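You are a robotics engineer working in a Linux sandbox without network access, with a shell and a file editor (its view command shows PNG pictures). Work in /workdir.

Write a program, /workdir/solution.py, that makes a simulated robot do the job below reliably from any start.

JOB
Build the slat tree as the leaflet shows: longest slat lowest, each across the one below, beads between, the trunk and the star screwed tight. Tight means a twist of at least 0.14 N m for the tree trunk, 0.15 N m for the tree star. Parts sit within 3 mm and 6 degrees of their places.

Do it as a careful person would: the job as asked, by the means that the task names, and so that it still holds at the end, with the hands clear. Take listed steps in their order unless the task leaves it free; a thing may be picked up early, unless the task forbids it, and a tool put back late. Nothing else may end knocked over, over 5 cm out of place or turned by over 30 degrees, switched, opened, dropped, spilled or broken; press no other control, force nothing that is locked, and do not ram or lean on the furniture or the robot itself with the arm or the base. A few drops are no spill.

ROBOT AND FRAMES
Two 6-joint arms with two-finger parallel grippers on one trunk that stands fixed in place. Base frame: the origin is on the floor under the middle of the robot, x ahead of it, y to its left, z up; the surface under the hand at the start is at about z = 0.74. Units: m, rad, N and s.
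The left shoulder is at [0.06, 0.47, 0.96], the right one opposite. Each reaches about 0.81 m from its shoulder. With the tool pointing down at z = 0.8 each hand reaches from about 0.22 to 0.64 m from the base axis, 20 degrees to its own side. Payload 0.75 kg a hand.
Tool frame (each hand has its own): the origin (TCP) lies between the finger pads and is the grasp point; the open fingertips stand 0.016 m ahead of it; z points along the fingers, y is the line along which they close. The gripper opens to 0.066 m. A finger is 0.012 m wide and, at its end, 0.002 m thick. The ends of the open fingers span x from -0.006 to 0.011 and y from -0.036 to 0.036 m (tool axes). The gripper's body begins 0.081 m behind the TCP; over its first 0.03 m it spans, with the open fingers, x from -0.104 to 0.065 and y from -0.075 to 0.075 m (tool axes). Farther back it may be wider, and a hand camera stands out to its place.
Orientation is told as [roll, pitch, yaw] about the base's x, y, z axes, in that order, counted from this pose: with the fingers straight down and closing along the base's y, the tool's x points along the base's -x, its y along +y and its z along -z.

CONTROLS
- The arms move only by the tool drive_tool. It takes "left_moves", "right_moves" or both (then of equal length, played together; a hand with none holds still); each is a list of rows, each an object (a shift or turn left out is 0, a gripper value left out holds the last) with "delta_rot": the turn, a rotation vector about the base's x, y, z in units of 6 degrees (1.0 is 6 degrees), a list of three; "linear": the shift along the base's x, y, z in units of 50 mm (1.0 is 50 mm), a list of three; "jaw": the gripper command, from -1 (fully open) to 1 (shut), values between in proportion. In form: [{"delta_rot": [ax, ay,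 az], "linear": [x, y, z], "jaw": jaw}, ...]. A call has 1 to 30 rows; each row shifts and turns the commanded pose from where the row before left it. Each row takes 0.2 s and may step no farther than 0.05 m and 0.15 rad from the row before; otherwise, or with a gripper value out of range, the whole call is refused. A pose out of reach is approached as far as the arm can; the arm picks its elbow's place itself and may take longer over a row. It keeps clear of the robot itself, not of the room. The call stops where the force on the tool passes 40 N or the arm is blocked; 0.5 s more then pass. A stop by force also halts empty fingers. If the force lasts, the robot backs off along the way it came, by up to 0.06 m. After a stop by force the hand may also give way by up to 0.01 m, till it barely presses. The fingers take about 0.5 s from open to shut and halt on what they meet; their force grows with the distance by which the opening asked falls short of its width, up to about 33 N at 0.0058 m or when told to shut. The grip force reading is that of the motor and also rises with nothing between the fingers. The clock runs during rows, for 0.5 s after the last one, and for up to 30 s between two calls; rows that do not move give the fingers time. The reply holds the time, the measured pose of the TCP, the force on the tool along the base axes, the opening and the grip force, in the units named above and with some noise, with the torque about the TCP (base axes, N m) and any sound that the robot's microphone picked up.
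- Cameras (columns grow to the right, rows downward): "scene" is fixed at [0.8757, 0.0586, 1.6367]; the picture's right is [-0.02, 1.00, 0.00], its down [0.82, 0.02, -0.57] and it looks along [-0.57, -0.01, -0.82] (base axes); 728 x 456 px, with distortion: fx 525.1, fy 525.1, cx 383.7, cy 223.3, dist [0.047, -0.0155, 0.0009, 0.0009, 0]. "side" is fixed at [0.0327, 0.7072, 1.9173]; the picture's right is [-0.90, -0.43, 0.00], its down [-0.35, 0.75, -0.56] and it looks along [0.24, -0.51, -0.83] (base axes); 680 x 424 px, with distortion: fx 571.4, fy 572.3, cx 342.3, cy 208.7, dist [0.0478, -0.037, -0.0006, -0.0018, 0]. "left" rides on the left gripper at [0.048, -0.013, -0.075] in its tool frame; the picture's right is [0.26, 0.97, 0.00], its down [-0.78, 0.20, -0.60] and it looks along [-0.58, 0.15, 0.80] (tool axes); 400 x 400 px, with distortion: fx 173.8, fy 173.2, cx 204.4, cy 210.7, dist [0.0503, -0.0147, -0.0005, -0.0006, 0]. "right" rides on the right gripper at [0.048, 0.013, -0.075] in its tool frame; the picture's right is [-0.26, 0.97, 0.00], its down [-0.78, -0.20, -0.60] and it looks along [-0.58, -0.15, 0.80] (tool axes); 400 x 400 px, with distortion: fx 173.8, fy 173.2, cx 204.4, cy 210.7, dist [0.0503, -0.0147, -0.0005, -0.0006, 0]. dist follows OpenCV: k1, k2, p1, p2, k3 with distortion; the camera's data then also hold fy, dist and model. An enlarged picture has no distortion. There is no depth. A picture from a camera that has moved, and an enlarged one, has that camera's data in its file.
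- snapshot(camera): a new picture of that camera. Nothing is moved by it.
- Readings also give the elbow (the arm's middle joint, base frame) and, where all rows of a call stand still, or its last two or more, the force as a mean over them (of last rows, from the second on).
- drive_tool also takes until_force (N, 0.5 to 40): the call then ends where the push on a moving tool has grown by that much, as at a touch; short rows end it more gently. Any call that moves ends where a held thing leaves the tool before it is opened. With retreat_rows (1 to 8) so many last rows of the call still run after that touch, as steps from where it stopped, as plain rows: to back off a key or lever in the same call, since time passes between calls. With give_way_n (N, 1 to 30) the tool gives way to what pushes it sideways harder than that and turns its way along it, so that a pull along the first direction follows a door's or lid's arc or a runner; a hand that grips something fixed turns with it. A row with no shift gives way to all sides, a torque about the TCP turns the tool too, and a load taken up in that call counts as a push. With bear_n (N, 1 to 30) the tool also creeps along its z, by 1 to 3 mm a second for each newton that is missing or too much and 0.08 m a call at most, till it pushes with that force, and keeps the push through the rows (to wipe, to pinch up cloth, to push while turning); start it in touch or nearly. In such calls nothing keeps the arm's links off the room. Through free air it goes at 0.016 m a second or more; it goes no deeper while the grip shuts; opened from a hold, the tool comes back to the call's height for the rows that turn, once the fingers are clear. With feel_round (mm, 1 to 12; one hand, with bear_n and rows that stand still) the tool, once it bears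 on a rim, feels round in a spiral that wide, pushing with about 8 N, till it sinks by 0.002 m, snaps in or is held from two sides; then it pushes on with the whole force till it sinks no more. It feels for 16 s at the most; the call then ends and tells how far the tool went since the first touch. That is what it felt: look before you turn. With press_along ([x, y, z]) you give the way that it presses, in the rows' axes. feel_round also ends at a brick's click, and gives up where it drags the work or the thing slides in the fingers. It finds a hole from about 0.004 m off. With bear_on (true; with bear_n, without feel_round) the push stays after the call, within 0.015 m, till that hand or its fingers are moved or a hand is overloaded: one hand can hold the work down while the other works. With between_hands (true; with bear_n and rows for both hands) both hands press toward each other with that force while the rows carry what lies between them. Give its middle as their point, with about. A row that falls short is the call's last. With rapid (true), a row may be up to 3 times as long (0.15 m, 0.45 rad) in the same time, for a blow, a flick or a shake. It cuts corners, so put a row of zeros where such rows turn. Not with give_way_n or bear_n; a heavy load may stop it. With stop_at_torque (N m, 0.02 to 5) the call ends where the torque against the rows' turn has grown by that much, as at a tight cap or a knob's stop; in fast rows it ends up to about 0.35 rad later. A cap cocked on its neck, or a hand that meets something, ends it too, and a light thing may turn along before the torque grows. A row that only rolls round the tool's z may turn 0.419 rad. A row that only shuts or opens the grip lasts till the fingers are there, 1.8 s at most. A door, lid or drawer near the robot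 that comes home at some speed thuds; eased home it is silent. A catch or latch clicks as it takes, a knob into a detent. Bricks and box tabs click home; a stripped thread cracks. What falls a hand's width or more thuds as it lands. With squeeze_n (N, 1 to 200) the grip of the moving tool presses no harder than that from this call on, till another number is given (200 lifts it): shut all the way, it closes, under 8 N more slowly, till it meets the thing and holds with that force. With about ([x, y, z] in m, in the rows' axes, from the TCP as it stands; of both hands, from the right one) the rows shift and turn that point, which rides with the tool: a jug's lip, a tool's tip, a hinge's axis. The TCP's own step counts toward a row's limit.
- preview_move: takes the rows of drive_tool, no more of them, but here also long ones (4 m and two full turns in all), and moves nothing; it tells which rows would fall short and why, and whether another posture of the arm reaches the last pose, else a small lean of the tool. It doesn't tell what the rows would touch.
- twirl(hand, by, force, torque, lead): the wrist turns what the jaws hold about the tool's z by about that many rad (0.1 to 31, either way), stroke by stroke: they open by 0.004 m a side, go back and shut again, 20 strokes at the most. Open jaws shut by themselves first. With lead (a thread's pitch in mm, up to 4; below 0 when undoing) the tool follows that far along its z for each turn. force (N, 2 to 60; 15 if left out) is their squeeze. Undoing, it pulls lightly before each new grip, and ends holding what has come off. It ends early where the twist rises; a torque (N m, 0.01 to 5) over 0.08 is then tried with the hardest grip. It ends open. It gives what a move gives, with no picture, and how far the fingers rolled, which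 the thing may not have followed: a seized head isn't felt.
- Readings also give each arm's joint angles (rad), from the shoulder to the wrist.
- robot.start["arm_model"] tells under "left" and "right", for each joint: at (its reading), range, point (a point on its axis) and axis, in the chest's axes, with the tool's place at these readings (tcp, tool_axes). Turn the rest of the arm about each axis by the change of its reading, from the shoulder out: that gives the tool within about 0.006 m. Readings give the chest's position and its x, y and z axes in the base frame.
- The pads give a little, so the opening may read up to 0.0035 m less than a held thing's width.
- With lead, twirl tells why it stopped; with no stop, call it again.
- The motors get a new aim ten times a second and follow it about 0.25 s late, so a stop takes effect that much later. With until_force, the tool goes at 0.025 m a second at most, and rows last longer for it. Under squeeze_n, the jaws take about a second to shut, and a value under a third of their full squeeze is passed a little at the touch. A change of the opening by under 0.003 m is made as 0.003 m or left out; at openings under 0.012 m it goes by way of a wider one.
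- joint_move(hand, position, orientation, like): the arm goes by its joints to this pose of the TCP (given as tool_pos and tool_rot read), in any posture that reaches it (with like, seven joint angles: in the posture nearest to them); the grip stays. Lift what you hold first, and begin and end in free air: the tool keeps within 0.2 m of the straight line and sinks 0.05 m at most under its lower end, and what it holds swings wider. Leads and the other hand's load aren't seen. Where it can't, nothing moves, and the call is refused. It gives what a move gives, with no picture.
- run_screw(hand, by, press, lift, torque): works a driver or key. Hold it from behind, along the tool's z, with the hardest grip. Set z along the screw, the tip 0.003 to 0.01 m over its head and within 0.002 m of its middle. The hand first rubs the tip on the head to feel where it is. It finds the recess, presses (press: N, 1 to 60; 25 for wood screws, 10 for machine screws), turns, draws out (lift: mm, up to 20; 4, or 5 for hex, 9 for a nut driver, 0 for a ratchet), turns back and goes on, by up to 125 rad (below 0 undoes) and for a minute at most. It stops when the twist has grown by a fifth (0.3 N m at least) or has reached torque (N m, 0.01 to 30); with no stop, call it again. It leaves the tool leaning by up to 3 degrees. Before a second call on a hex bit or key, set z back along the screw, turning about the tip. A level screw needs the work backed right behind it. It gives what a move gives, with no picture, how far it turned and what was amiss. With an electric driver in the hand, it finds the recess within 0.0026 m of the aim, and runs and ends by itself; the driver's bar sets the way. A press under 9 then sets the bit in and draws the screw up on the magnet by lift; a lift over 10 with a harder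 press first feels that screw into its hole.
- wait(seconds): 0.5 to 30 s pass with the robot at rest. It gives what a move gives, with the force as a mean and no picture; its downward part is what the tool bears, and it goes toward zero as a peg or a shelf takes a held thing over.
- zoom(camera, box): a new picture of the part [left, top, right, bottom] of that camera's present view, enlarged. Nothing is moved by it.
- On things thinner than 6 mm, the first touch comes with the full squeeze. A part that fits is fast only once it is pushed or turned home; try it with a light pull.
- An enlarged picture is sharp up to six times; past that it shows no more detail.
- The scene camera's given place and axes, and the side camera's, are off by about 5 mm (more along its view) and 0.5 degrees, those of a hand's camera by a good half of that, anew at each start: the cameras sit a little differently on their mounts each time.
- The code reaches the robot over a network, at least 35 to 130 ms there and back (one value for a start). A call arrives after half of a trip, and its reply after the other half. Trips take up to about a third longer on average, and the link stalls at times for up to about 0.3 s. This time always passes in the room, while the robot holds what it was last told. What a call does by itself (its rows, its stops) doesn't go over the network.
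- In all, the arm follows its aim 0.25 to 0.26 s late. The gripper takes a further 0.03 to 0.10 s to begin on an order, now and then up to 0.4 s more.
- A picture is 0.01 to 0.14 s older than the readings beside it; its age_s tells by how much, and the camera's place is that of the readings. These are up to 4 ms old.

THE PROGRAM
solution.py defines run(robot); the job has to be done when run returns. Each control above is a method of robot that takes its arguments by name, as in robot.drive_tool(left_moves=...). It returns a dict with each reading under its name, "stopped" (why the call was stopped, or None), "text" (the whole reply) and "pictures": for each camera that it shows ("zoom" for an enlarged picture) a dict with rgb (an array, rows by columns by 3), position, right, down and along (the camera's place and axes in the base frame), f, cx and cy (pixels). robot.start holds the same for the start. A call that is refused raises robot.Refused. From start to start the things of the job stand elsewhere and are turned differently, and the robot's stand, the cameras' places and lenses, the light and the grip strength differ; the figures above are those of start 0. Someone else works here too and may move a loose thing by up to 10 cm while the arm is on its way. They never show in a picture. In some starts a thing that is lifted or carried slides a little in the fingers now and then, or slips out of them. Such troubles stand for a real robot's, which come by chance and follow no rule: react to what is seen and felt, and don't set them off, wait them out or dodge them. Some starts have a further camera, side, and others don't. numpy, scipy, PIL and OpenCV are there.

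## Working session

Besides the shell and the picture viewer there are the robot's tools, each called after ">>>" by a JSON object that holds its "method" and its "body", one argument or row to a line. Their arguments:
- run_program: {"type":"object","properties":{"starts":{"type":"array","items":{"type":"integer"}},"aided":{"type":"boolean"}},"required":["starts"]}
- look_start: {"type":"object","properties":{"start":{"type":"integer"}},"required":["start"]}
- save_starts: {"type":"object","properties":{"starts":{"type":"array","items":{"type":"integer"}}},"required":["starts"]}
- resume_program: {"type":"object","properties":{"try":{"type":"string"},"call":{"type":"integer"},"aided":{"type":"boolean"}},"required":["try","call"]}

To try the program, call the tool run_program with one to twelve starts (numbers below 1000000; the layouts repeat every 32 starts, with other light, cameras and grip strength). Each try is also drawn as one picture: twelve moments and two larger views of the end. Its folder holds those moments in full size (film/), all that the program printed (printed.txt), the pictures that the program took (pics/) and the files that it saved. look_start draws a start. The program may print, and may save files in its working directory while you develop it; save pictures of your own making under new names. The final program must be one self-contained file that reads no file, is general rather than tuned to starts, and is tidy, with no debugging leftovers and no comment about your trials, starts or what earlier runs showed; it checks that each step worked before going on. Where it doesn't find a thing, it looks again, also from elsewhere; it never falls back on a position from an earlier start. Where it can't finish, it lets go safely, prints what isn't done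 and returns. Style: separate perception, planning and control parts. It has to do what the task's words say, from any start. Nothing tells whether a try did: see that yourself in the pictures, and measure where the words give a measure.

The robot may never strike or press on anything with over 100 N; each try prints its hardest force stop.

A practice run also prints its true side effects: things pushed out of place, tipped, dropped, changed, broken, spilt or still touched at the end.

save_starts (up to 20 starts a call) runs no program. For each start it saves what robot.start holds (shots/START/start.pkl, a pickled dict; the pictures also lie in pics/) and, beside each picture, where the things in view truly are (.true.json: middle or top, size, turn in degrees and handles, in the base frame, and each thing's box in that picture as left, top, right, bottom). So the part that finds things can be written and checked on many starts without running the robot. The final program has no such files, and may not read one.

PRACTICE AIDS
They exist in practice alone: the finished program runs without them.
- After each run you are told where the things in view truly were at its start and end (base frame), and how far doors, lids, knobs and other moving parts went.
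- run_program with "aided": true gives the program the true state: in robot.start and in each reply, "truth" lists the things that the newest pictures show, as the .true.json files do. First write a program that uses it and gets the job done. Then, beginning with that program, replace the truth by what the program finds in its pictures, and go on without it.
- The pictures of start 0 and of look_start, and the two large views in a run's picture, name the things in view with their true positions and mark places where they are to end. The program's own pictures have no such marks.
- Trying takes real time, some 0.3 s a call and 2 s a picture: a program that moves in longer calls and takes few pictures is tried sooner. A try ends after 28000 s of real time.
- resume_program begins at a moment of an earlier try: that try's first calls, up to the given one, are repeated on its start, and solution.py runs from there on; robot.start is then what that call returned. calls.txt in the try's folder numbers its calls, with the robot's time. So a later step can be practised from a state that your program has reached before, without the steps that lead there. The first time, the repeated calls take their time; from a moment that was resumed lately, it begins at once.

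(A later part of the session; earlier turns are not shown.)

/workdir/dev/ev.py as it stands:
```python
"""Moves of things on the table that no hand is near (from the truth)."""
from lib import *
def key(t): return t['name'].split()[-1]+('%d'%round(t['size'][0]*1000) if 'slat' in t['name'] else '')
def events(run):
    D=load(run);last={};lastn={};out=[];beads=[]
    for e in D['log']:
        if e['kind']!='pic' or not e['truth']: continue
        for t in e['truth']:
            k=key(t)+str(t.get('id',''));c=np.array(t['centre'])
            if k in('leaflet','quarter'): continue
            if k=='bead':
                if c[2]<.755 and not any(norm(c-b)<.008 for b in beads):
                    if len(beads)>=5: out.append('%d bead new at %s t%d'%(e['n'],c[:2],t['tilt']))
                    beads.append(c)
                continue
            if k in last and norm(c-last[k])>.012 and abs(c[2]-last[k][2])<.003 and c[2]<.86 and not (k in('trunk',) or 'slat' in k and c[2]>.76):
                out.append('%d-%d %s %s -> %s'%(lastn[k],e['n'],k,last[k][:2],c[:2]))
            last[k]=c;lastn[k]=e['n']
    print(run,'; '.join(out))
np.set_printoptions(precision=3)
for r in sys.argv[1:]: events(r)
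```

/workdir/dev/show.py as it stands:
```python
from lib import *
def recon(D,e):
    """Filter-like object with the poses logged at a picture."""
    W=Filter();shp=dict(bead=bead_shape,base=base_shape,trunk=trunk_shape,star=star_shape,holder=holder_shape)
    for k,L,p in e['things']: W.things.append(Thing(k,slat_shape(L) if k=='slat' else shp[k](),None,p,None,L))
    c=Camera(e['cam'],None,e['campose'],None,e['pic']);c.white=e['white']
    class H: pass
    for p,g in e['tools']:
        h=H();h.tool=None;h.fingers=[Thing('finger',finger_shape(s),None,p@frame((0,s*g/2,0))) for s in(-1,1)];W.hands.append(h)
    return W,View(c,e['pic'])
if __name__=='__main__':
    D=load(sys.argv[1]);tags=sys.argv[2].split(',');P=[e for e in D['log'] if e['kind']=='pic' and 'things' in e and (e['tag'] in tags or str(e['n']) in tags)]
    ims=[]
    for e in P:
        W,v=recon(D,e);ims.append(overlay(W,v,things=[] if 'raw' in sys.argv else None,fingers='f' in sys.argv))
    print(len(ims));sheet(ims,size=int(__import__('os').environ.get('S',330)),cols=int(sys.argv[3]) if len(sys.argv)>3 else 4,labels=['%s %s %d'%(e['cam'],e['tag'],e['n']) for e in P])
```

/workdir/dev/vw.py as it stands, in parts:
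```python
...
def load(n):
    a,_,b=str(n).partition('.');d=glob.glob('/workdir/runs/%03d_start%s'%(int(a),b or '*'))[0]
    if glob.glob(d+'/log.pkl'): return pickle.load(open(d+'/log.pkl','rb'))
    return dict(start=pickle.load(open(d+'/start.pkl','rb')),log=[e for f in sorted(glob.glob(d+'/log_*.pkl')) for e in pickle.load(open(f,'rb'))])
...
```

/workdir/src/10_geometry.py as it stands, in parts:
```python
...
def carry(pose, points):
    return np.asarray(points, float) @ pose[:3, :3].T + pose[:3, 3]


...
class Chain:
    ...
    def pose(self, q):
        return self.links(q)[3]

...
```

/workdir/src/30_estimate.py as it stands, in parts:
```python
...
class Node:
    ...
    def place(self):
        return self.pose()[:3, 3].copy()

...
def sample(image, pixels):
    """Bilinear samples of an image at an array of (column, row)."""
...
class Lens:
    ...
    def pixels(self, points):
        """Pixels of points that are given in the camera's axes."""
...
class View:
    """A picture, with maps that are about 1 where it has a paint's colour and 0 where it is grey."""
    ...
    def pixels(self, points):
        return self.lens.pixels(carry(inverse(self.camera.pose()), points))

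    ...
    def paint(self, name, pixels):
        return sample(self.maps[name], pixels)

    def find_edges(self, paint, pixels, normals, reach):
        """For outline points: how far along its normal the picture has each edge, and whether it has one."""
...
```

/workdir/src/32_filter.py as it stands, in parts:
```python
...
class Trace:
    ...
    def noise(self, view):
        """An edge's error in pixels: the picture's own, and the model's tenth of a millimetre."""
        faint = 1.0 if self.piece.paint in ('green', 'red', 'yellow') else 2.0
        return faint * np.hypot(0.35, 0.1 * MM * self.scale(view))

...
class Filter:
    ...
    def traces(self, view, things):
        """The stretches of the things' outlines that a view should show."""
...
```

```bash
cd /workdir; sed -n 515,660p runs/024_start39/trace.txt | cut -c1-190
```

```text
 636  1028    holds (True, 0.0228)
 638  1030    . le 0.0mm 0.1deg ho9 sl9 st6 0.2s
 639  1030    . lez 0.0mm 0.0deg sl7 0.1s
 639  1030    = ('gap 22.8', 'in hand', '[ 2.2  0.1 -2.1]', '[-0.2  0.5  0.4]')
 639  1030   thread left trunk 0.005
 641  1035    . le 0.9mm 0.1deg ho9 sl8 sl9 sl9 sl9 sl9 be9 st9 tr8 0.3s
 642  1035    . lez 0.2mm 0.1deg sl9 sl9 sl8 sl6 be9 tr8 0.2s
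 645  1040    . riz 0.1mm 0.2deg SL4 be9 tr9 0.2s
 645  1040      again SL5(24)
 645  1040      again SL5(15)
 645  1040      again sl6(36)
 646  1040    . scz 0.1mm 0.0deg sl9 sl9 sl7 sl9 sl7 sl9 be9 be9 tr9 0.3s
 647  1040    . siz 0.3mm 0.0deg SL0 sl6 sl8 sl6 be9 0.4s
 647  1040      again SL3(-20)
 647  1040      again sl9(64)
 648  1040    . lez 0.6mm 0.3deg sl8 sl7 sl9 be9 tr9 0.2s
 650  1044    . riz 0.2mm 0.1deg SL3 be9 tr9 0.2s
 650  1044      again SL5(1)
 650  1044      again SL5(31)
 650  1044      again sl6(37)
 651  1046    line_up (True, '[ 0.2 -0.1  0.6]')
 652  1047    press left [-0.  -0.  -3.4] lag [-0.6  0.4 -3.2] z 950.3
 653  1049    press left [-0. -0. -3.] lag [-0.6  0.4 -6.2] z 950.4
 654  1050    press left [-0. -0. -3.] lag [-0.7  0.6 -9.1] z 950.2
 655  1052    press left [-0. -0. -3.] lag [ -1.    1.1 -12.2] z 950.4
 656  1052    . riz 0.1mm 0.0deg sl6 sl9 be9 tr9 0.1s
 657  1052    . lez 0.2mm 0.1deg sl9 SL4 sl9 BE2 0.4s
 657  1052      again SL5(33)
 657  1052      again sl8(98)
 657  1052      again BE2(-10)
 657  1052    enter (np.False_, '[ 0.8  2.4 -0.2]')
 661  1058    . riz 0.1mm 0.0deg SL3 BE2 tr9 0.2s
 661  1058      again SL5(28)
 661  1058      again SL5(18)
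 661  1058      again SL5(15)
 661  1058      again be9(54)
 662  1058    . scz 0.1mm 0.0deg sl9 sl9 SL5 sl9 sl6 sl9 be9 be9 tr9 0.4s
 662  1058      again sl7(72)
 663  1058    . siz 0.2mm 0.0deg sl9 sl6 sl8 sl7 be7 0.4s
 664  1058    . lez 0.3mm 0.1deg sl8 SL1 sl8 be8 tr7 0.2s
 664  1058      again sl8(105)
 666  1062    . riz 0.1mm 0.0deg SL4 be9 tr9 0.2s
 666  1062      again SL4(-27)
 666  1062      again SL5(23)
 666  1062      again SL5(28)
 669  1066    line_up (True, '[-0.1  0.4 -1.2]')
 670  1068    press left [-0.  -0.  -5.2] lag [-0.6  0.9 -4.2] z 951.3
 671  1069    press left [-0. -0. -3.] lag [-0.7  1.2 -7.2] z 951.3
 672  1071    press left [-0. -0. -3.] lag [ -0.5   2.  -10.5] z 951.6
 673  1072    press left [-0. -0. -3.] lag [ -0.9   2.8 -13.6] z 951.7
 674  1072    . riz 0.3mm 0.1deg sl7 sl9 be8 tr9 0.1s
 675  1072    . lez 0.8mm 0.2deg sl9 SL4 sl9 be9 0.3s
 675  1072      again sl9(112)
 675  1072    enter (np.False_, '[-1.6 -4.   0.3]')
 679  1078    . riz 0.1mm 0.1deg SL4 be9 tr9 0.2s
 679  1078      again SL5(29)
 679  1078      again sl6(37)
 680  1078    . scz 0.0mm 0.0deg sl9 sl8 SL4 sl9 SL5 sl7 be9 be9 tr9 0.6s
 680  1078      again sl7(60)
 680  1078      again sl9(59)
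 681  1078    . siz 0.4mm 0.0deg sl7 sl7 sl8 sl7 be9 0.2s
 682  1078    . lez 0.8mm 0.1deg sl9 SL1 sl8 be9 tr7 0.2s
 682  1078      again sl8(108)
 685  1084    . riz 0.1mm 0.0deg SL4 be9 tr9 0.2s
 685  1084      again SL4(-11)
 685  1084      again SL5(32)
 685  1084      again sl6(36)
 686  1086    line_up (True, '[0.4 0.  1.2]')
 687  1087    press left [-0.  -0.  -2.8] lag [ 0.2 -0.3 -2.3] z 949.4
 688  1088    press left [-0. -0. -3.] lag [ 0.2 -0.3 -5.3] z 949.4
 689  1090    press left [-0. -0. -3.] lag [ 0.2 -0.2 -8.3] z 949.4
 690  1091    press left [-0. -0. -3.] lag [  0.1  -0.2 -11.2] z 949.4
 691  1091    . riz 0.1mm 0.0deg sl6 sl9 be8 tr9 0.1s
 692  1091    . lez 0.2mm 0.0deg sl8 SL4 sl9 be9 0.2s
 692  1091      again sl8(70)
 692  1091    enter (np.False_, '[ 0.3  3.5 -0.2]')
 696  1098    . riz 0.1mm 0.0deg SL3 be9 tr9 0.2s
 696  1098      again SL5(31)
 696  1098      again SL5(25)
 696  1098      again SL5(19)
 697  1098    . scz 0.1mm 0.0deg sl9 sl9 SL5 sl9 sl8 sl9 be9 be9 tr9 0.4s
 697  1098      again sl7(77)
 698  1098    . siz 0.2mm 0.0deg sl7 sl7 sl8 sl7 be9 0.5s
 699  1098    . lez 0.3mm 0.1deg sl8 SL3 sl8 be9 tr7 0.3s
 699  1098      again sl8(102)
 702  1103    . riz 0.0mm 0.0deg SL5 be9 tr9 0.2s
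 702  1103      again SL5(15)
 702  1103      again SL5(5)
 702  1103      again sl6(44)
 705  1107    line_up (True, '[-0.3 -0.4 -4.6]')
 706  1109    press left [-0.  -0.  -8.6] lag [-1.1  1.3 -6.1] z 953.2
 707  1111    press left [-0. -0. -3.] lag [-0.9  0.8 -4.8] z 948.9
 708  1112    press left [-0. -0. -3.] lag [-1.5  1.6 -7.7] z 948.9
 709  1113    press left [-0. -0. -3.] lag [ -1.6   2.  -10.7] z 948.9
 710  1115    press left [-0. -0. -3.] lag [ -1.7   2.7 -14. ] z 949.2
 711  1115    . riz 0.1mm 0.0deg sl7 sl9 be9 tr9 0.1s
 712  1115    . lez 0.4mm 0.1deg sl9 SL2 sl9 be9 0.3s
 712  1115      again sl7(61)
 712  1115    enter (np.False_, '[ 1.6 -0.7  0.9]')
 713  1117    SETBACK the slat does not go over its pin
 713  1117  recover 1
 714  1119   put_aside left
 716  1127   look_again
 718  1132    locate_tree
 720  1132     . scz 0.1mm 0.0deg ba9 sl9 sl9 SL3 sl8 sl9 sl7 be9 be9 tr7 0.7s
 720  1132       again sl9(19)
 720  1132    inspect_top
 722  1132    . sc 0.1mm 0.0deg ho9 ba9 sl9 sl8 sl9 sl8 sl8 sl6 be9 st9 tr9 0.6s
 722  1132    . si 0.1mm 0.0deg ho9 ba9 sl9 sl9 sl9 sl8 sl7 SL5 be9 st9 TR5 0.7s
 723  1132    . scz 0.1mm 0.0deg ho9 ba9 sl9 sl9 sl9 sl8 sl9 sl7 be9 st8 tr6 0.3s
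 724  1132    . scz 0.1mm 0.0deg ba8 sl9 sl9 sl9 sl8 sl9 sl7 be9 be9 tr6 0.3s
 725  1132    . scz 0.0mm 0.0deg ho9 ba9 sl9 sl9 sl6 st9 0.2s
 726  1132    . scz 0.0mm 0.0deg ho6 ba9 sl9 sl9 sl7 0.1s
 726  1132    = holder(3,4) base(3,4) slat165(3,3) slat115(3,4) slat65(3,3) slat190(3,3) slat90(3,3) slat140(3,3) bead(3,4) bead(3,4) bead(3,4) bead(3,4) bead(3,4) star(3,4) trunk(3,3)
 726  1132  add_layer
 726  1132   thread left trunk 0.005
 729  1145    . le 0.2mm 0.2deg ho9 sl9 sl9 sl9 sl9 sl9 be9 st8 tr8 0.3s
 730  1145    . lez 0.4mm 0.1deg sl9 sl9 sl9 SL5 be9 tr7 0.4s
 730  1145      again sl9(15)
 733  1150    . riz 0.2mm 0.2deg sl6! sl9 be9 tr8 0.1s
 733  1150      again sl6(35)
 734  1150    . scz 0.1mm 0.0deg sl8 sl8 sl6! sl9 sl8 sl9 be9 be9 be9 tr9 0.3s
 734  1150      again sl7!(64)
 734  1150      again sl7!(63)
 734  1150      again sl7!(61)
 735  1150    . siz 0.4mm 0.0deg sl8 sl6 sl8 sl6 be8 0.3s
 736  1150    . lez 0.5mm 0.1deg SL0 sl7 sl9 BE0 0.2s
 736  1150      again sl9(14)
 736  1150      again be8(11)
 738  1153    . riz 0.1mm 0.0deg SL4 be9 tr9 0.2s
 738  1153      again SL5(34)
 738  1153      again sl6(36)
 740  1156    line_up (True, '[-0.3  0.4 -3.7]')
 741  1158    press left [-0.  -0.  -7.7] lag [ 0.2  0.1 -1.6] z 948.7
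 742  1159    press left [-0. -0. -3.] lag [-0.   0.4 -4.3] z 948.4
 743  1161    press left [-0. -0. -3.] lag [ 0.3  0.4 -5. ] z 946.1
 744  1162    press left [-0. -0. -3.] lag [ 1.   0.2 -4.7] z 942.8
 745  1162    . riz 0.0mm 0.1deg sl6 sl9 be8 tr9 0.1s
 746  1162    . lez 0.3mm 0.0deg sl6 sl6 sl9 0.1s
 746  1162    enter (True, '[-1.7  1.1 -9. ]')
 747  1165    press left [  1.7  -1.1 -12.8] lag [  0.   -0.6 -13.8] z 938.4
 748  1166    press left [-1.2 -0.5 -9.2] lag [ -1.6   0.5 -19. ] z 934.5
 749  1168    press left [-1.7  1.3 -5.3] lag [ -2.2  -0.  -15.7] z 925.9
 753  1173   . riz 0.4mm 0.1deg sl7 sl9 sl9 be6 be7 tr9 0.2s
 754  1173   . le 0.6mm 0.1deg ho9 sl9 sl8 sl9 sl9 st8 tr9 0.3s
 754  1173  square 10
```

```bash
cd /workdir/dev; python ev.py 24.37 24.39 24.40 24.42 24.43 24.44; python sl.py 24.37 24.39 24.40 24.42 24.43 24.44; cat many.py
```

```text
24.37 53 bead new at [0.262 0.064] t0; 80 bead new at [0.303 0.048] t0; 106 bead new at [0.344 0.028] t0; 131 bead new at [0.264 0.107] t0
24.39 
24.40 53 bead new at [ 0.287 -0.218] t0
24.42 32 bead new at [ 0.319 -0.027] t0; 67 bead new at [ 0.494 -0.186] t0; 93 bead new at [ 0.495 -0.146] t0; 120 bead new at [ 0.437 -0.224] t0
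24.43 42-44 base [ 0.389 -0.041] -> [ 0.336 -0.041]; 220-238 slat190 [0.416 0.15 ] -> [0.398 0.083]
24.44 
24.37 118 bead [ 4.  1. -0.] t1/0; 119 bead [ 4.  1. -1.] t1/2; 171 trunk [0. 3. 1.] t1/0; 191 trunk [2. 1. 2.] t0/0; 296 slat190 [-1.  3.  1.] t1/0; 297 slat190 [-1.  3.  0.] t1/0; 356 bead [3. 2. 1.] t1/0; 381 slat165 [-4.  1.  1.] t1/1; 382 slat165 [-4.  1.  1.] t1/0; 553 slat115 [-5.  1.  1.] t0/0; 554 slat115 [-4.  1.  0.] t0/0; 636 slat90 [-5. -1.  1.] t0/0; 637 slat90 [-5. -0. -0.] t0/0; 673 bead [-3. -2.  1.] t1/0; 674 bead [-3. -2.  0.] t1/0; 711 slat65 [-4. -0.  0.] t1/1; 712 slat65 [-4.  0.  0.] t1/0; 
24.39 82 trunk [ 2. -1.  2.] t1/0; 86 trunk [ 2. -1.  3.] t1/0; 378 slat140 [1. 1. 2.] t2/6; 416 bead [-0. -1.  2.] t7/1; 458 slat115 [-1.  2.  1.] t0/6; 459 slat115 [-1.  3. -1.] t0/6; 524 bead [-1. -1.  3.] t1/0; 650 slat65 [-0.  2.  2.] t1/5; 656 slat65 [-0.  2.  2.] t1/6; 
24.40 44 bead [ 3.  2. -0.] t0/0; 306 slat165 [1. 3. 0.] t1/0; 386 slat140 [-0. -0. -1.] t3/7; 387 slat140 [-0. -1. -1.] t3/7; 508 slat115 [2. 2. 3.] t1/5; 583 slat90 [-2.  1.  2.] t1/5; 671 slat65 [1. 3. 0.] t0/2; 677 slat65 [2. 3. 1.] t1/4; 
24.42 55 bead [2. 3. 0.] t1/1; 56 bead [ 2.  3. -0.] t1/1; 107 bead [2. 4. 0.] t1/0; 108 bead [ 2.  3. -1.] t1/0; 402 slat165 [3. 5. 2.] t0/2; 403 slat165 [4. 6. 2.] t0/2; 502 slat140 [-3.  3. -0.] t1/1; 594 slat115 [2. 2. 4.] t1/4; 595 slat115 [4. 7. 2.] t1/4; 672 slat115 [3. 7. 1.] t1/3; 673 slat115 [3. 5. 1.] t1/3; 797 bead [-1. -0.  1.] t1/13; 798 bead [-1. -0.  1.] t1/12; 916 slat65 [ 2. -3. -0.] t1/0; 
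24.43 110 trunk [-2. -2.  1.] t2/4; 112 trunk [-2. -3.  1.] t1/4; 382 slat165 [4. 5. 0.] t0/2; 388 slat165 [ 3.  5. -1.] t8/8; 500 slat140 [ 1. -1. -0.] t179/0; 501 slat140 [ 1. -1. -2.] t179/1; 738 bead [1. 1. 2.] t9/0; 770 slat65 [ 7. 12.  0.] t1/4; 776 slat65 [2. 4. 2.] t1/5; 
24.44 295 slat165 [ 0. -4. -0.] t2/1; 296 slat165 [-0. -3. -1.] t2/1; 663 slat65 [2. 2. 2.] t2/5; 
from lib import *
from show import recon
import os
ims=[];L=[]
for spec in sys.argv[2:]:
    run,_,ns=spec.partition(':');D=load(run)
    for e in D['log']:
        if e['kind']=='pic' and str(e['n']) in ns.split(','):
            if 'things' in e and not os.environ.get('RAW'):
                W,v=recon(D,e)
                for h in W.hands: h.body_balls=lambda q:np.zeros((1,4));h.arm=type('A',(),{'read':None})
                ims.append(overlay(W,v))
            else: ims.append(e['pic']['rgb'])
            L.append('%s %d %s %s'%(run,e['n'],e['cam'][:2],e['tag']))
sheet(ims,cols=int(sys.argv[1]),size=int(os.environ.get('S',350)),labels=L)
```

```bash
cd /workdir/dev; S=400 python many.py 4 24.39:638,639,641,642,645,646,647,648,650,656,657,664
```

```text
(no output)
```

View /workdir/dev/a.png

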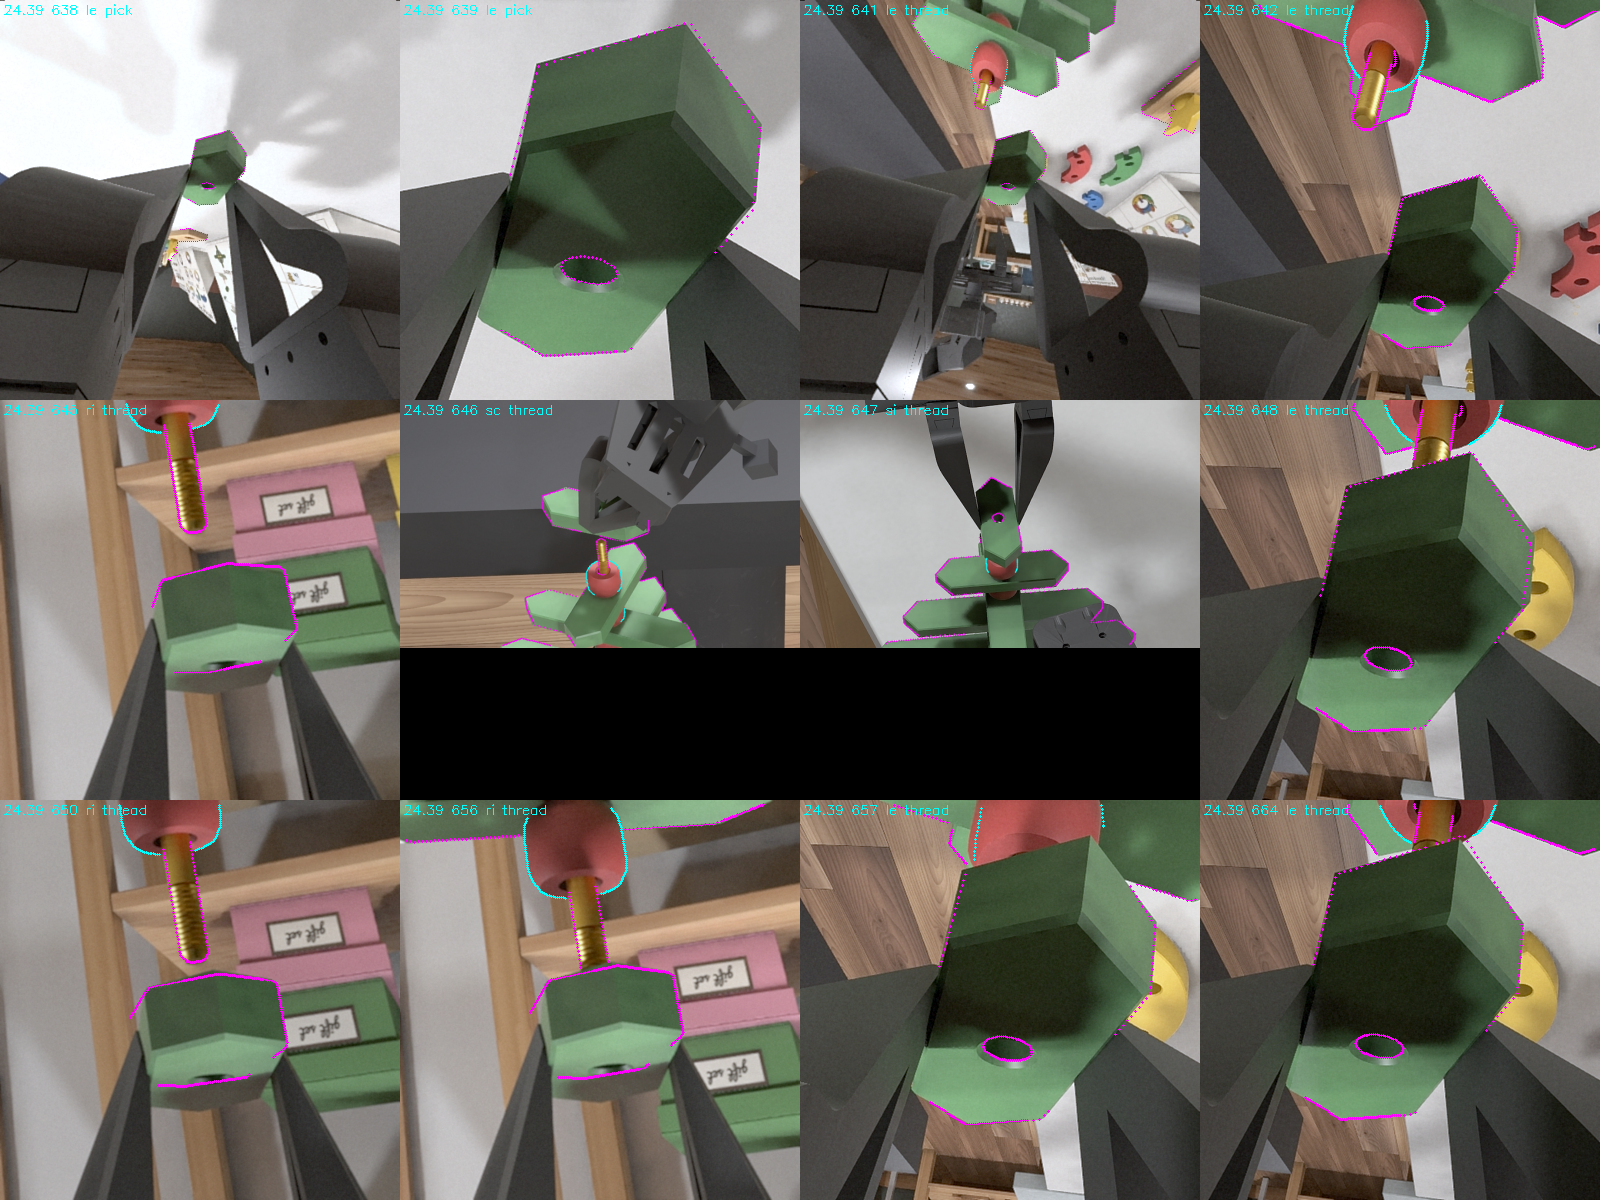

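```bash
cd /workdir; sed -n 436,525p runs/024_start42/trace.txt | cut -c1-150 | grep -v "press left"; cd dev;  S=400 python many.py 4 24.42:588,589,591,592,594,595,596,597,598,600,606,607
```

```text
 587  1031    . le 0.4mm 0.1deg HO0 ba9 sl9! SL3 sl9 tr8 0.4s
 588  1031    . lez 0.0mm 0.0deg sl9 0.1s
 588  1031    = ('gap 23.0', 'in hand', '[ 0.8  0.1 -0.2]', '[ 0.1  0.  -0.6]')
 588  1031   thread left trunk 0.005
 590  1037    . le 0.3mm 0.0deg sl9 sl9 tr9 be9 0.1s
 591  1037    . lez 0.1mm 0.0deg sl8 tr9 0.1s
 594  1041    . riz 0.4mm 0.2deg sl9 sl6 sl7! tr9 0.2s
 594  1041      again sl6(37)
 594  1041      again sl6(42)
 594  1041      again sl7(63)
 595  1041    . siz 0.2mm 0.0deg sl9 sl9 sl9 be9 tr9 0.2s
 596  1041    . lez 0.0mm 0.0deg SL0 0.1s
 596  1041      again SL3(-49)
 596  1041      again SL5(1)
 596  1041      again sl9(100)
 598  1044    . riz 0.0mm 0.0deg SL5 tr9 0.2s
 598  1044      again SL5(14)
 598  1044      again SL5(18)
 598  1044      again sl6!(44)
 600  1048    line_up (True, '[ 0.3 -0.4 -1.7]')
 606  1055    . riz 0.0mm 0.0deg sl9 sl8 sl7 tr9 0.1s
 607  1055    . lez 0.0mm 0.0deg SL1 0.1s
 607  1055      again SL3(-49)
 607  1055      again sl8!(87)
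 607  1055      again sl8(89)
 607  1055    enter (np.False_, '[1.9 4.1 0.6]')
 611  1062    . riz 0.0mm 0.0deg sl9 sl8 sl7! tr9 0.1s
 611  1062      again sl6(35)
 611  1062      again sl6(43)
 611  1062      again sl7(59)
 612  1062    . siz 0.1mm 0.0deg sl9 sl9 sl9 be9 tr9 0.2s
 613  1062    . lez 0.0mm 0.0deg SL0 0.2s
 613  1062      again SL4(-24)
 613  1062      again sl7(71)
 615  1064    . riz 0.0mm 0.0deg SL5 tr9 0.2s
 615  1064      again SL5(13)
 615  1064      again SL5(18)
 615  1064      again sl6!(53)
 617  1068    line_up (True, '[0.2 0.3 2.2]')
 621  1072    . riz 0.0mm 0.0deg sl9 sl7 sl7 tr9 0.1s
 622  1072    . lez 0.0mm 0.0deg SL1 0.2s
 622  1072      again SL3(-39)
 622  1072      again sl8(86)
 622  1072    enter (np.False_, '[-1.   3.4 -5. ]')
 627  1082    . riz 0.3mm 0.0deg sl9 sl8 sl6! tr9 0.1s
 627  1082      again sl6(36)
 628  1082    . siz 0.0mm 0.0deg sl9 sl9 SL5 be9 tr9 0.2s
 628  1082      again sl9(30)
 629  1082    . lez 0.3mm 0.0deg sl7 0.1s
 631  1084    . riz 0.1mm 0.0deg sl7! tr9 0.1s
 631  1084      again sl6!(49)
 631  1084      again sl6(46)
 631  1084      again sl7!(83)
 633  1088    line_up (True, '[-0.   0.3 -0.4]')
 638  1094    . riz 0.0mm 0.0deg sl9 sl8 sl8 tr9 0.1s
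 639  1094    . lez 0.7mm 0.3deg SL1 tr9 0.2s
 639  1094      again SL2(-61)
 639  1094      again sl8!(87)
 639  1094      again sl8!(86)
 639  1094    enter (np.False_, '[4.2 6.  1.5]')
 643  1101    . riz 0.1mm 0.0deg sl9 sl7 sl7! tr9 0.1s
 643  1101      again sl6(35)
 643  1101      again sl6(33)
 643  1101      again sl7(58)
 644  1101    . siz 0.1mm 0.0deg sl9 sl9 sl9 be9 tr9 0.1s
 645  1101    . lez 0.0mm 0.0deg SL0 0.1s
 645  1101      again SL4(-20)
 645  1101      again sl7(97)
 647  1104    . riz 0.1mm 0.0deg sl6! tr9 0.1s
 647  1104      again SL5(17)
 647  1104      again SL5(27)
 647  1104      again sl6!(27)
 650  1108    line_up (False, '[-1.1  1.  -0.4]')
 650  1108    SETBACK the slat does not go over its pin
 650  1108  recover 1
 651  1110   put_aside left
 653  1118   look_again
 655  1122    locate_tree
```

View /workdir/dev/a.png

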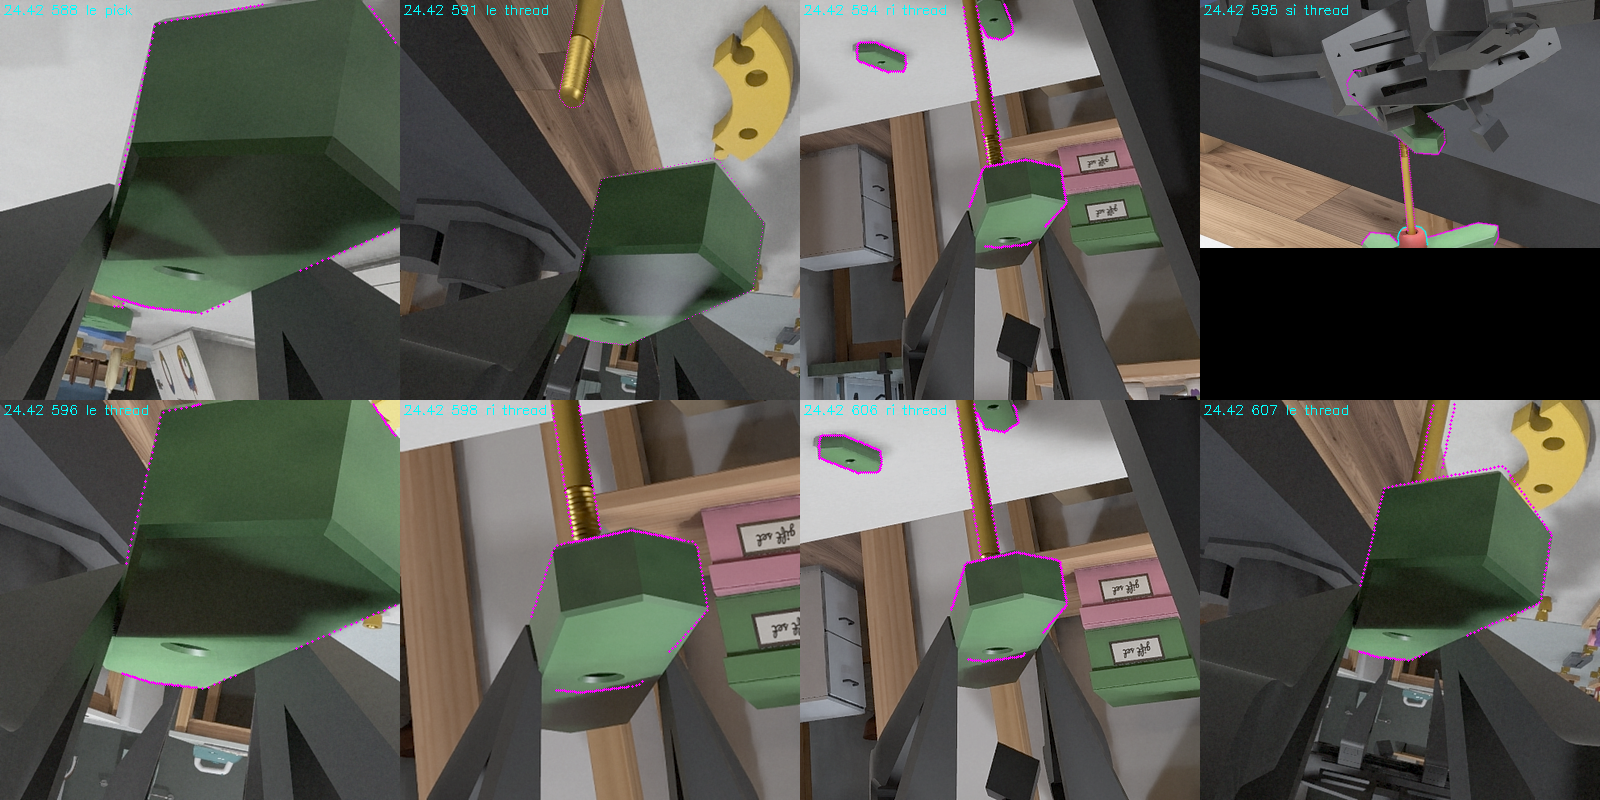

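```bash
cd /workdir/dev; cat g1.py; echo ------; cat d1.py; echo -----; cat show.py; echo ----; cat vw.py; cat offline.py; cat ed.py
```

```text
"""Share of matched edges at the telling ends of parts, at the logged fits."""
from lib import *
from show import recon
from collections import Counter
def groups(t,tr):
    P=tr.points
    if tr.piece.paint=='hole': return [('hole',np.ones(len(P),bool))]
    if t.kind=='slat': return [('end',s*P[:,0]>t.length/2-10*MM) for s in(-1,1)]
    if t.kind=='trunk': return [('collar',np.ones(len(P),bool))] if tr.piece.paint=='brown' else [('tip',P[:,2]>184.5*MM)]
    return []
tot=Counter();bad=Counter();ex=[]
for run in sys.argv[1:]:
    D=load(run)
    for e in D['log']:
        if e['kind']!='pic' or 'things' not in e or e['n']%2: continue
        W,v=recon(D,e)
        for h in W.hands: h.body_balls=lambda q:np.zeros((1,4));h.arm=type('A',(),{'read':None})
        T=[t for t in W.things if t.kind in('slat','trunk','bead')];trs=W.traces(v,T)
        for t in T:
            held=any(g<.026 and norm(carry(p,(0,0,PAD))-t.above({'trunk':.145}.get(t.kind,.005)))<(.045 if t.kind=='slat' else .015) for p,g in e['tools'])
            where='held' if held else 'tree' if t.place()[2]>.76 else 'table'
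            n=m=0;G=[]
            for tr in trs:
                if tr.thing is t:
                    px=v.pixels(carry(t.pose(),tr.points));off,found=v.find_edges(tr.piece.paint,px,tr.normals,np.full(len(px),3.+tr.noise(v)))
                    ok=found&(np.abs(off)<1.2+1.2*tr.noise(v))
                    if tr.piece.paint!='hole': n+=len(ok);m+=ok.sum()
                    G+=[(g,k.sum(),ok[k].mean()) for g,k in groups(t,tr) if k.sum()>=6]
            if n>=8 and m/n>=.6:
                for g,k,s in G:
                    key=(t.kind,g,where,'hand' if e['cam'] in('left','right') else 'fixed');tot[key]+=1
                    if s<.3: bad[key]+=1;ex.append((key,run,e['n'],int(k),round(s,2),int(t.length*1000)))
for k in sorted(tot): print(k,tot[k],bad[k],[x[1:] for x in ex if x[0]==k][:5])
------
"""Shows matched (cyan) and unmatched (magenta) outline points of one kind, with things at the truth."""
from lib import *
from show import recon
def setup(D,e):
    W=Filter();W.hands=[]
    class H:
        def body_balls(s,q): return np.zeros((1,4))
        class arm: read=None
    for p,g in e['tools']:
        h=H();h.tool=None;h.fingers=[Thing('finger',finger_shape(s),None,p@frame((0,s*g/2,0))) for s in(-1,1)];W.hands.append(h)
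    c=W.enter(Camera(e['cam'],W.allot(spread(3,.5,3,.5)),e['campose'],None,e['pic']));c.white=e['white']
    return W,View(c,e['pic'])
def marks(W,v,t,scale):
    im=np.ascontiguousarray(cv2.resize((255*np.clip(v.rgb/255,0,1)**.75).astype(np.uint8),None,fx=scale,fy=scale,interpolation=cv2.INTER_CUBIC));P=[];txt=[]
    for tr in W.traces(v,[t]):
        px=v.pixels(carry(t.pose(),tr.points));off,found=v.find_edges(tr.piece.paint,px,tr.normals,np.full(len(px),3.))
        ok=found&(np.abs(off)<1.2+1.2*tr.noise(v));txt.append('%s %d/%d'%(tr.piece.paint[:2],ok.sum(),len(ok)))
        for p,o,f in zip(px,ok,found): cv2.circle(im,tuple(int(a) for a in np.round((p+.5)*scale-.5)),1,(0,255,255) if o else (255,255,0) if f else (255,0,255),-1);P.append(p)
    if not P: return None,''
    P=np.array(P)*scale;m=(P.max(0)+P.min(0))/2;h=(P.max(0)-P.min(0)).max()/2+12
    return im[max(0,int(m[1]-h)):int(m[1]+h),max(0,int(m[0]-h)):int(m[0]+h)],' '.join(txt)
if __name__=='__main__':
  ims=[];L=[]
  for spec in sys.argv[2:]:
    run,_,ns=spec.partition(':');D=load(run);T={}
    for e in D['log']:
        for t in (e.get('truth') or []): T[t['name'],round(t['centre'][0],3),round(t['centre'][1],3)]=t
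    for e in D['log']:
        if e['kind']=='pic' and 'things' in e and (not ns or str(e['n']) in ns.split(',')):
            W,v=setup(D,e);from_truth(W,T.values());W.update(v,W.things)
            for t in W.things:
                if t.kind+('%d'%round(t.length*1000) if t.length else '')==sys.argv[1]:
                    im,txt=marks(W,v,t,3)
                    if im is not None: ims.append(im);L.append('%s %d %s %s'%(run,e['n'],e['cam'][:2],txt))
  sheet(ims,cols=5,size=330,labels=L)
-----
from lib import *
def recon(D,e):
    """Filter-like object with the poses logged at a picture."""
    W=Filter();shp=dict(bead=bead_shape,base=base_shape,trunk=trunk_shape,star=star_shape,holder=holder_shape)
    for k,L,p in e['things']: W.things.append(Thing(k,slat_shape(L) if k=='slat' else shp[k](),None,p,None,L))
    c=Camera(e['cam'],None,e['campose'],None,e['pic']);c.white=e['white']
    class H: pass
    for p,g in e['tools']:
        h=H();h.tool=None;h.fingers=[Thing('finger',finger_shape(s),None,p@frame((0,s*g/2,0))) for s in(-1,1)];W.hands.append(h)
    return W,View(c,e['pic'])
if __name__=='__main__':
    D=load(sys.argv[1]);tags=sys.argv[2].split(',');P=[e for e in D['log'] if e['kind']=='pic' and 'things' in e and (e['tag'] in tags or str(e['n']) in tags)]
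    ims=[]
    for e in P:
        W,v=recon(D,e);ims.append(overlay(W,v,things=[] if 'raw' in sys.argv else None,fingers='f' in sys.argv))
    print(len(ims));sheet(ims,size=int(__import__('os').environ.get('S',330)),cols=int(sys.argv[3]) if len(sys.argv)>3 else 4,labels=['%s %s %d'%(e['cam'],e['tag'],e['n']) for e in P])
----
import numpy as np, cv2, pickle, glob
from PIL import Image
def load(n):
    a,_,b=str(n).partition('.');d=glob.glob('/workdir/runs/%03d_start%s'%(int(a),b or '*'))[0]
    if glob.glob(d+'/log.pkl'): return pickle.load(open(d+'/log.pkl','rb'))
    return dict(start=pickle.load(open(d+'/start.pkl','rb')),log=[e for f in sorted(glob.glob(d+'/log_*.pkl')) for e in pickle.load(open(f,'rb'))])
def sheet(ims,out='/workdir/dev/a.png',cols=3,size=None,labels=None):
    ims=[np.ascontiguousarray(i) for i in ims]
    if size: ims=[cv2.resize(i,(int(i.shape[1]*size/max(i.shape[:2])),int(i.shape[0]*size/max(i.shape[:2]))),interpolation=cv2.INTER_AREA if max(i.shape[:2])>size else cv2.INTER_CUBIC) for i in ims]
    H=max(i.shape[0] for i in ims);W=max(i.shape[1] for i in ims)
    cols=min(cols,len(ims))
    rows=(len(ims)+cols-1)//cols
    S=np.zeros((rows*H,cols*W,3),np.uint8)
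    for k,i in enumerate(ims):
        y,x=(k//cols)*H,(k%cols)*W
        S[y:y+i.shape[0],x:x+i.shape[1]]=i
        if labels: cv2.putText(S,str(labels[k]),(x+3,y+14),0,0.45,(0,255,255),1)
    Image.fromarray(S).save(out)
import sys;sys.path.insert(0,'/workdir')
import solution
class R:
    start=None
    class Refused(Exception): pass
    def __getattr__(s,n): raise solution.Halt()
solution.run(R())
def sub(p,a,b):
    p='/workdir/src/'+p+'.py';s=open(p).read()
    assert s.count(a)==1,(p,s.count(a),a)
    open(p,'w').write(s.replace(a,b))
def between(p,a,b,new):
    p='/workdir/src/'+p+'.py';s=open(p).read();i=s.index(a);j=s.index(b,i) if b else len(s);open(p,'w').write(s[:i]+new+s[j:])
```

```bash
cd /workdir/dev; cat > sh1.py <<'E'
from lib import *
from show import recon
def ratios(v,tr):
    px=v.pixels(carry(tr.thing.pose(),tr.points));off,found=v.find_edges(tr.piece.paint,px,tr.normals,np.full(len(px),3.+tr.noise(v)))
    ok=found&(np.abs(off)<1.2+1.2*tr.noise(v))
    p=(px+tr.normals*off[:,None])[ok];n=tr.normals[ok]
    st=np.arange(-8,8.1,.5);c=sample(v.rgb,p[:,None]+n[:,None]*st[None,:,None]);m=v.paint(tr.piece.paint,p[:,None]+n[:,None]*st[None,:,None])
    return m,c
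R={}
for run in sys.argv[1:]:
    D=load(run)
    for e in D['log']:
        bad=(run,e['n']) in [('24.42',598),('24.42',594),('24.42',606),('24.39',645),('24.39',650)]
        if e['kind']!='pic' or 'things' not in e or (e['n']%3 and not bad): continue
        W,v=recon(D,e)
        for h in W.hands: h.body_balls=lambda q:np.zeros((1,4));h.arm=type('A',(),{'read':None})
        for tr in W.traces(v,W.things):
            if tr.piece.paint in View.TINTS:
                m,c=ratios(v,tr)
                if len(m):
                    r=m[:,16+6:16+8].mean(1)/np.maximum(m[:,16-6:16+1].max(1),.05)
                    R.setdefault((tr.piece.paint,e['cam'] in('left','right'),v.lens.distortion is None),[]).extend(r)
                    if bad and tr.thing.kind=='slat' and tr.thing.place()[2]>.93: print(run,e['n'],tr.landmark,len(r),np.percentile(r,[10,50,90]),np.median(m,0)[::2])
for k,r in sorted(R.items()): print(k,len(r),np.percentile(r,[50,90,97,99]))
E
OMP_NUM_THREADS=1 python sh1.py 24.42 24.39 24.40
```

```text
24.42 594 False 46 [0. 0. 0.] [1.   1.   1.   1.   1.   1.   0.99 0.69 0.17 0.01 0.   0.   0.   0.   0.   0.   0.  ]
24.42 594 True 12 [0. 0. 0.] [1.   1.   1.   1.   1.   1.   0.94 0.82 0.63 0.29 0.03 0.   0.   0.   0.   0.   0.  ]
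24.42 594 True 33 [0. 0. 0.] [0.82 0.82 0.82 0.82 0.82 0.82 0.75 0.51 0.15 0.   0.   0.   0.   0.   0.   0.   0.  ]
24.42 598 False 45 [0. 0. 0.] [1.   1.   1.   1.   1.   1.   0.98 0.74 0.22 0.03 0.   0.   0.   0.   0.   0.   0.  ]
24.42 598 True 12 [0.   0.02 0.15] [0.97 1.   1.   1.   1.   1.   0.97 0.86 0.68 0.44 0.19 0.04 0.   0.   0.   0.   0.  ]
24.42 598 True 58 [0. 0. 0.] [0.83 0.81 0.81 0.83 0.8  0.76 0.66 0.49 0.2  0.   0.   0.   0.   0.   0.   0.   0.  ]
24.42 606 False 60 [0. 0. 0.] [1.   1.   1.   1.   1.   1.   0.99 0.77 0.24 0.01 0.   0.   0.   0.   0.   0.   0.  ]
24.42 606 True 11 [0.   0.   0.04] [0.9  0.98 1.   1.   1.   1.   0.98 0.85 0.68 0.38 0.1  0.   0.   0.   0.   0.   0.  ]
24.42 606 True 29 [0. 0. 0.] [1.   1.   1.   1.   1.   1.   0.94 0.62 0.15 0.   0.   0.   0.   0.   0.   0.   0.  ]
24.39 645 False 31 [0. 0. 0.] [1.   1.   1.   1.   1.   1.   0.98 0.78 0.39 0.11 0.01 0.   0.   0.   0.   0.   0.  ]
24.39 645 True 26 [0.  0.  0.1] [0.92 0.95 0.95 0.95 0.91 0.9  0.82 0.68 0.52 0.33 0.11 0.   0.   0.   0.   0.   0.  ]
24.39 645 True 41 [0. 0. 0.] [0.86 0.88 0.89 0.91 0.94 0.95 0.88 0.69 0.28 0.02 0.   0.   0.   0.   0.   0.   0.  ]
24.39 650 False 47 [0.   0.   0.04] [1.   1.   1.   1.   1.   1.   0.97 0.77 0.42 0.14 0.01 0.   0.   0.   0.   0.   0.  ]
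24.39 650 True 23 [0.   0.01 0.07] [0.98 1.   0.98 0.96 0.94 0.89 0.82 0.68 0.54 0.35 0.17 0.02 0.   0.   0.   0.   0.  ]
24.39 650 True 34 [0. 0. 0.] [1.   1.   1.   1.   1.   1.   0.97 0.68 0.22 0.   0.   0.   0.   0.   0.   0.   0.  ]
('green', False, True) 11791 [0.02 0.08 0.12 0.32]
('green', True, False) 12583 [0.01 0.08 0.13 0.22]
('green', True, True) 17797 [0.   0.04 0.09 0.21]
('red', False, True) 1703 [0.   0.02 0.06 0.09]
('red', True, False) 4110 [0.02 0.06 0.1  0.12]
('red', True, True) 4366 [0.01 0.06 0.1  0.13]
('wood', False, True) 957 [0.01 0.15 0.26 0.44]
('wood', True, False) 4362 [0.03 0.18 0.25 0.29]
('wood', True, True) 978 [0.05 0.17 0.23 0.31]
('yellow', False, True) 2271 [0.   0.24 0.29 0.32]
('yellow', True, False) 4658 [0.   0.17 0.29 0.34]
('yellow', True, True) 8233 [0.   0.14 0.27 0.34]
```

```bash
cd /workdir; f(){ awk -v a=$2 -v b=$3 '$1+0>=a && $1+0<=b' runs/024_start$1/trace.txt | cut -c1-130 | grep -v "press "; echo; }; f 42 484 503; f 43 372 390; f 43 760 778; f 44 528 545; f 39 462 479
```

```text
 484   876    . lez 0.0mm 0.0deg sl8 0.1s
 484   876    = ('gap 23.0', 'in hand', '[ 1.9 -0.   0.5]', '[-0.3 -0.2  0.3]')
 484   876   thread left trunk 0.005
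 486   883    . le 0.7mm 0.2deg sl7 sl9 sl9 be8 be9 tr9 be9 0.2s
 487   883    . lez 0.1mm 0.1deg sl8 sl6 be9 be9 tr9 0.1s
 490   888    . riz 0.3mm 0.1deg sl9 sl9 sl8 SL2 sl9 tr8 0.3s
 490   888      again sl8(18)
 491   888    . scz 0.2mm 0.0deg sl9 sl9 TR3 0.2s
 491   888      again TR3(-35) sl9(30)
 491   888      again TR3(-23) sl9(30)
 492   888    . siz 0.3mm 0.0deg sl8 sl9 tr9 0.1s
 493   888    . lez 0.1mm 0.0deg sl9 0.1s
 495   891    . riz 0.2mm 0.0deg sl9? tr7 0.1s
 496   893    line_up (True, '[-0.5  0.  -3.8]')
 501   899    . riz 0.1mm 0.0deg sl9 sl9 sl9 sl9 tr9 0.2s
 502   899    . lez 0.1mm 0.1deg ho9 sl7! sl9 be9 be9 0.2s
 502   899      again sl7!(52)
 502   899      again sl7(59)
 502   899    enter (np.False_, '[ 2.6 -6.1 -0.2]')

 373   630    . le 0.3mm 0.1deg ho9 st8 tr9 SL5 0.3s
 373   630      again sl7(63)
 374   630    . lez 0.1mm 0.0deg tr9 sl8 0.1s
 377   634    . riz 0.2mm 0.1deg tr9 sl6 sl9 sl9 sl9 0.2s
 378   634    . siz 0.3mm 0.0deg tr8 sl8 sl9 0.1s
 379   634    . lez 0.0mm 0.0deg sl9 0.1s
 382   638    . riz 0.1mm 0.0deg tr9 SL5 0.2s
 382   638      again sl6!(32)
 382   638      again SL5(10)
 382   638      again sl6(37)
 383   640    line_up (True, '[ 0.3  0.5 -2.8]')
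 388   645    . riz 0.1mm 0.0deg tr9 sl6 sl9? sl9 0.1s
 389   645    . lez 0.1mm 0.1deg be9 BE0 SL2 0.2s
 389   645      again SL5(6)
 389   645      again sl7!(45)
 389   645      again sl8(49)
 389   645    enter (np.False_, '[-1.6 -3.4  0.7]')

 761  1196    . le 0.2mm 0.2deg ho9 ba9 be9 st8 tr6 sl9 sl9 sl9 sl8 sl9 0.4s
 762  1196    . lez 0.3mm 0.1deg be9 tr6 sl9 sl9 sl8 sl9 sl9 0.2s
 765  1200    . riz 0.1mm 0.1deg be9 tr9 SL3 0.2s
 765  1200      again SL3(-31)
 765  1200      again SL4(-20)
 765  1200      again SL5(13)
 766  1200    . siz 0.1mm 0.0deg be9 be9 be7 tr9 sl9 sl9 sl6 sl6 sl8 SL5 0.5s
 766  1200      again sl8(64)
 767  1200    . lez 0.1mm 0.1deg be9 sl9 sl7 0.1s
 770  1204    . riz 0.1mm 0.0deg be9 tr8 SL1 0.2s
 770  1204      again SL3(-29)
 770  1204      again SL4(-2)
 770  1204      again sl6(32)
 771  1206    line_up (True, '[-0.3  0.3 -2.5]')
 776  1212    . riz 0.2mm 0.1deg be9 tr9 SL4 sl9 0.3s
 776  1212      again SL4(-10)
 776  1212      again sl6(43)
 777  1212    . lez 0.1mm 0.0deg SL1 sl7 0.2s
 777  1212      again sl7(46)
 777  1212    enter (np.False_, '[ 5.9 10.7 -0.9]')

 529   844    . lez 0.1mm 0.0deg be9 tr9 0.1s
 530   844    . scz 0.1mm 0.0deg sl9 sl9 be9 tr9 sl9 0.1s
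 531   844    . siz 0.1mm 0.0deg sl9 sl7 be9 tr9 0.1s
 532   844    . riz 0.1mm 0.1deg sl9 sl9 sl6 sl8 be9 tr9 sl9 0.2s
 534   846    . lez 0.0mm 0.0deg be8 tr9 0.1s
 538   851    line_up (True, '[ 0.3  0.7 -1.6]')
 543   857    . lez 0.0mm 0.0deg be9 tr7 0.1s
 544   857    . riz 0.3mm 0.1deg sl9 sl9 sl9 sl9 be9 tr7 sl9 0.2s
 544   857    enter (np.False_, '[ 0.8  0.5 -1.2]')

 462   776    . lez 0.3mm 0.0deg ba9 sl9 sl9 sl9 TR2 0.3s
 462   776      again tr8(9) sl9(39) sl9(19)
 465   782    . riz 0.2mm 0.1deg SL5 sl9 sl9 tr9 0.3s
 465   782      again SL5(20)
 465   782      again SL3(-33)
 465   782      again SL5(0)
 466   782    . scz 0.2mm 0.0deg sl9 SL3 sl9 sl8 be9 tr8 0.4s
 466   782      again sl6(47)
 467   782    . siz 0.3mm 0.0deg sl9 sl7 SL4 sl8 SL3 be9 0.6s
 467   782      again sl9(21) SL4(-6) SL4(-18) be9(38)
 467   782      again SL4(-7)
 467   782      again sl6(24)
 468   782    . lez 0.8mm 0.1deg sl9 sl8! 0.2s
 468   782      again sl9!(12)
 468   782      again sl9!(24)
 468   782      again sl9(41)
 470   787    . riz 0.3mm 0.0deg sl6 tr8 0.1s
 471   788    line_up (True, '[-0.3 -0.5 -4.3]')
 477   796    . riz 0.0mm 0.0deg SL5 sl9 tr8 0.2s
 477   796      again SL5(24)
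 477   796      again SL5(26)
 477   796      again sl6(31)
 478   796    . lez 0.0mm 0.0deg SL4 SL0 0.4s
 478   796      again SL0(-10)
 478   796      again SL3(-39)
 478   796      again sl9(46)
 478   796      again SL0(-10)
 478   796      again SL0(-10)
 478   796    enter (np.False_, '[ 3.3  2.5 -0.6]')
```

```bash
cd /workdir/dev;  S=400 python many.py 4 24.42:484,486,487,490,491,492,493,495,501,502 24.39:468,478
```

```text
(no output)
```

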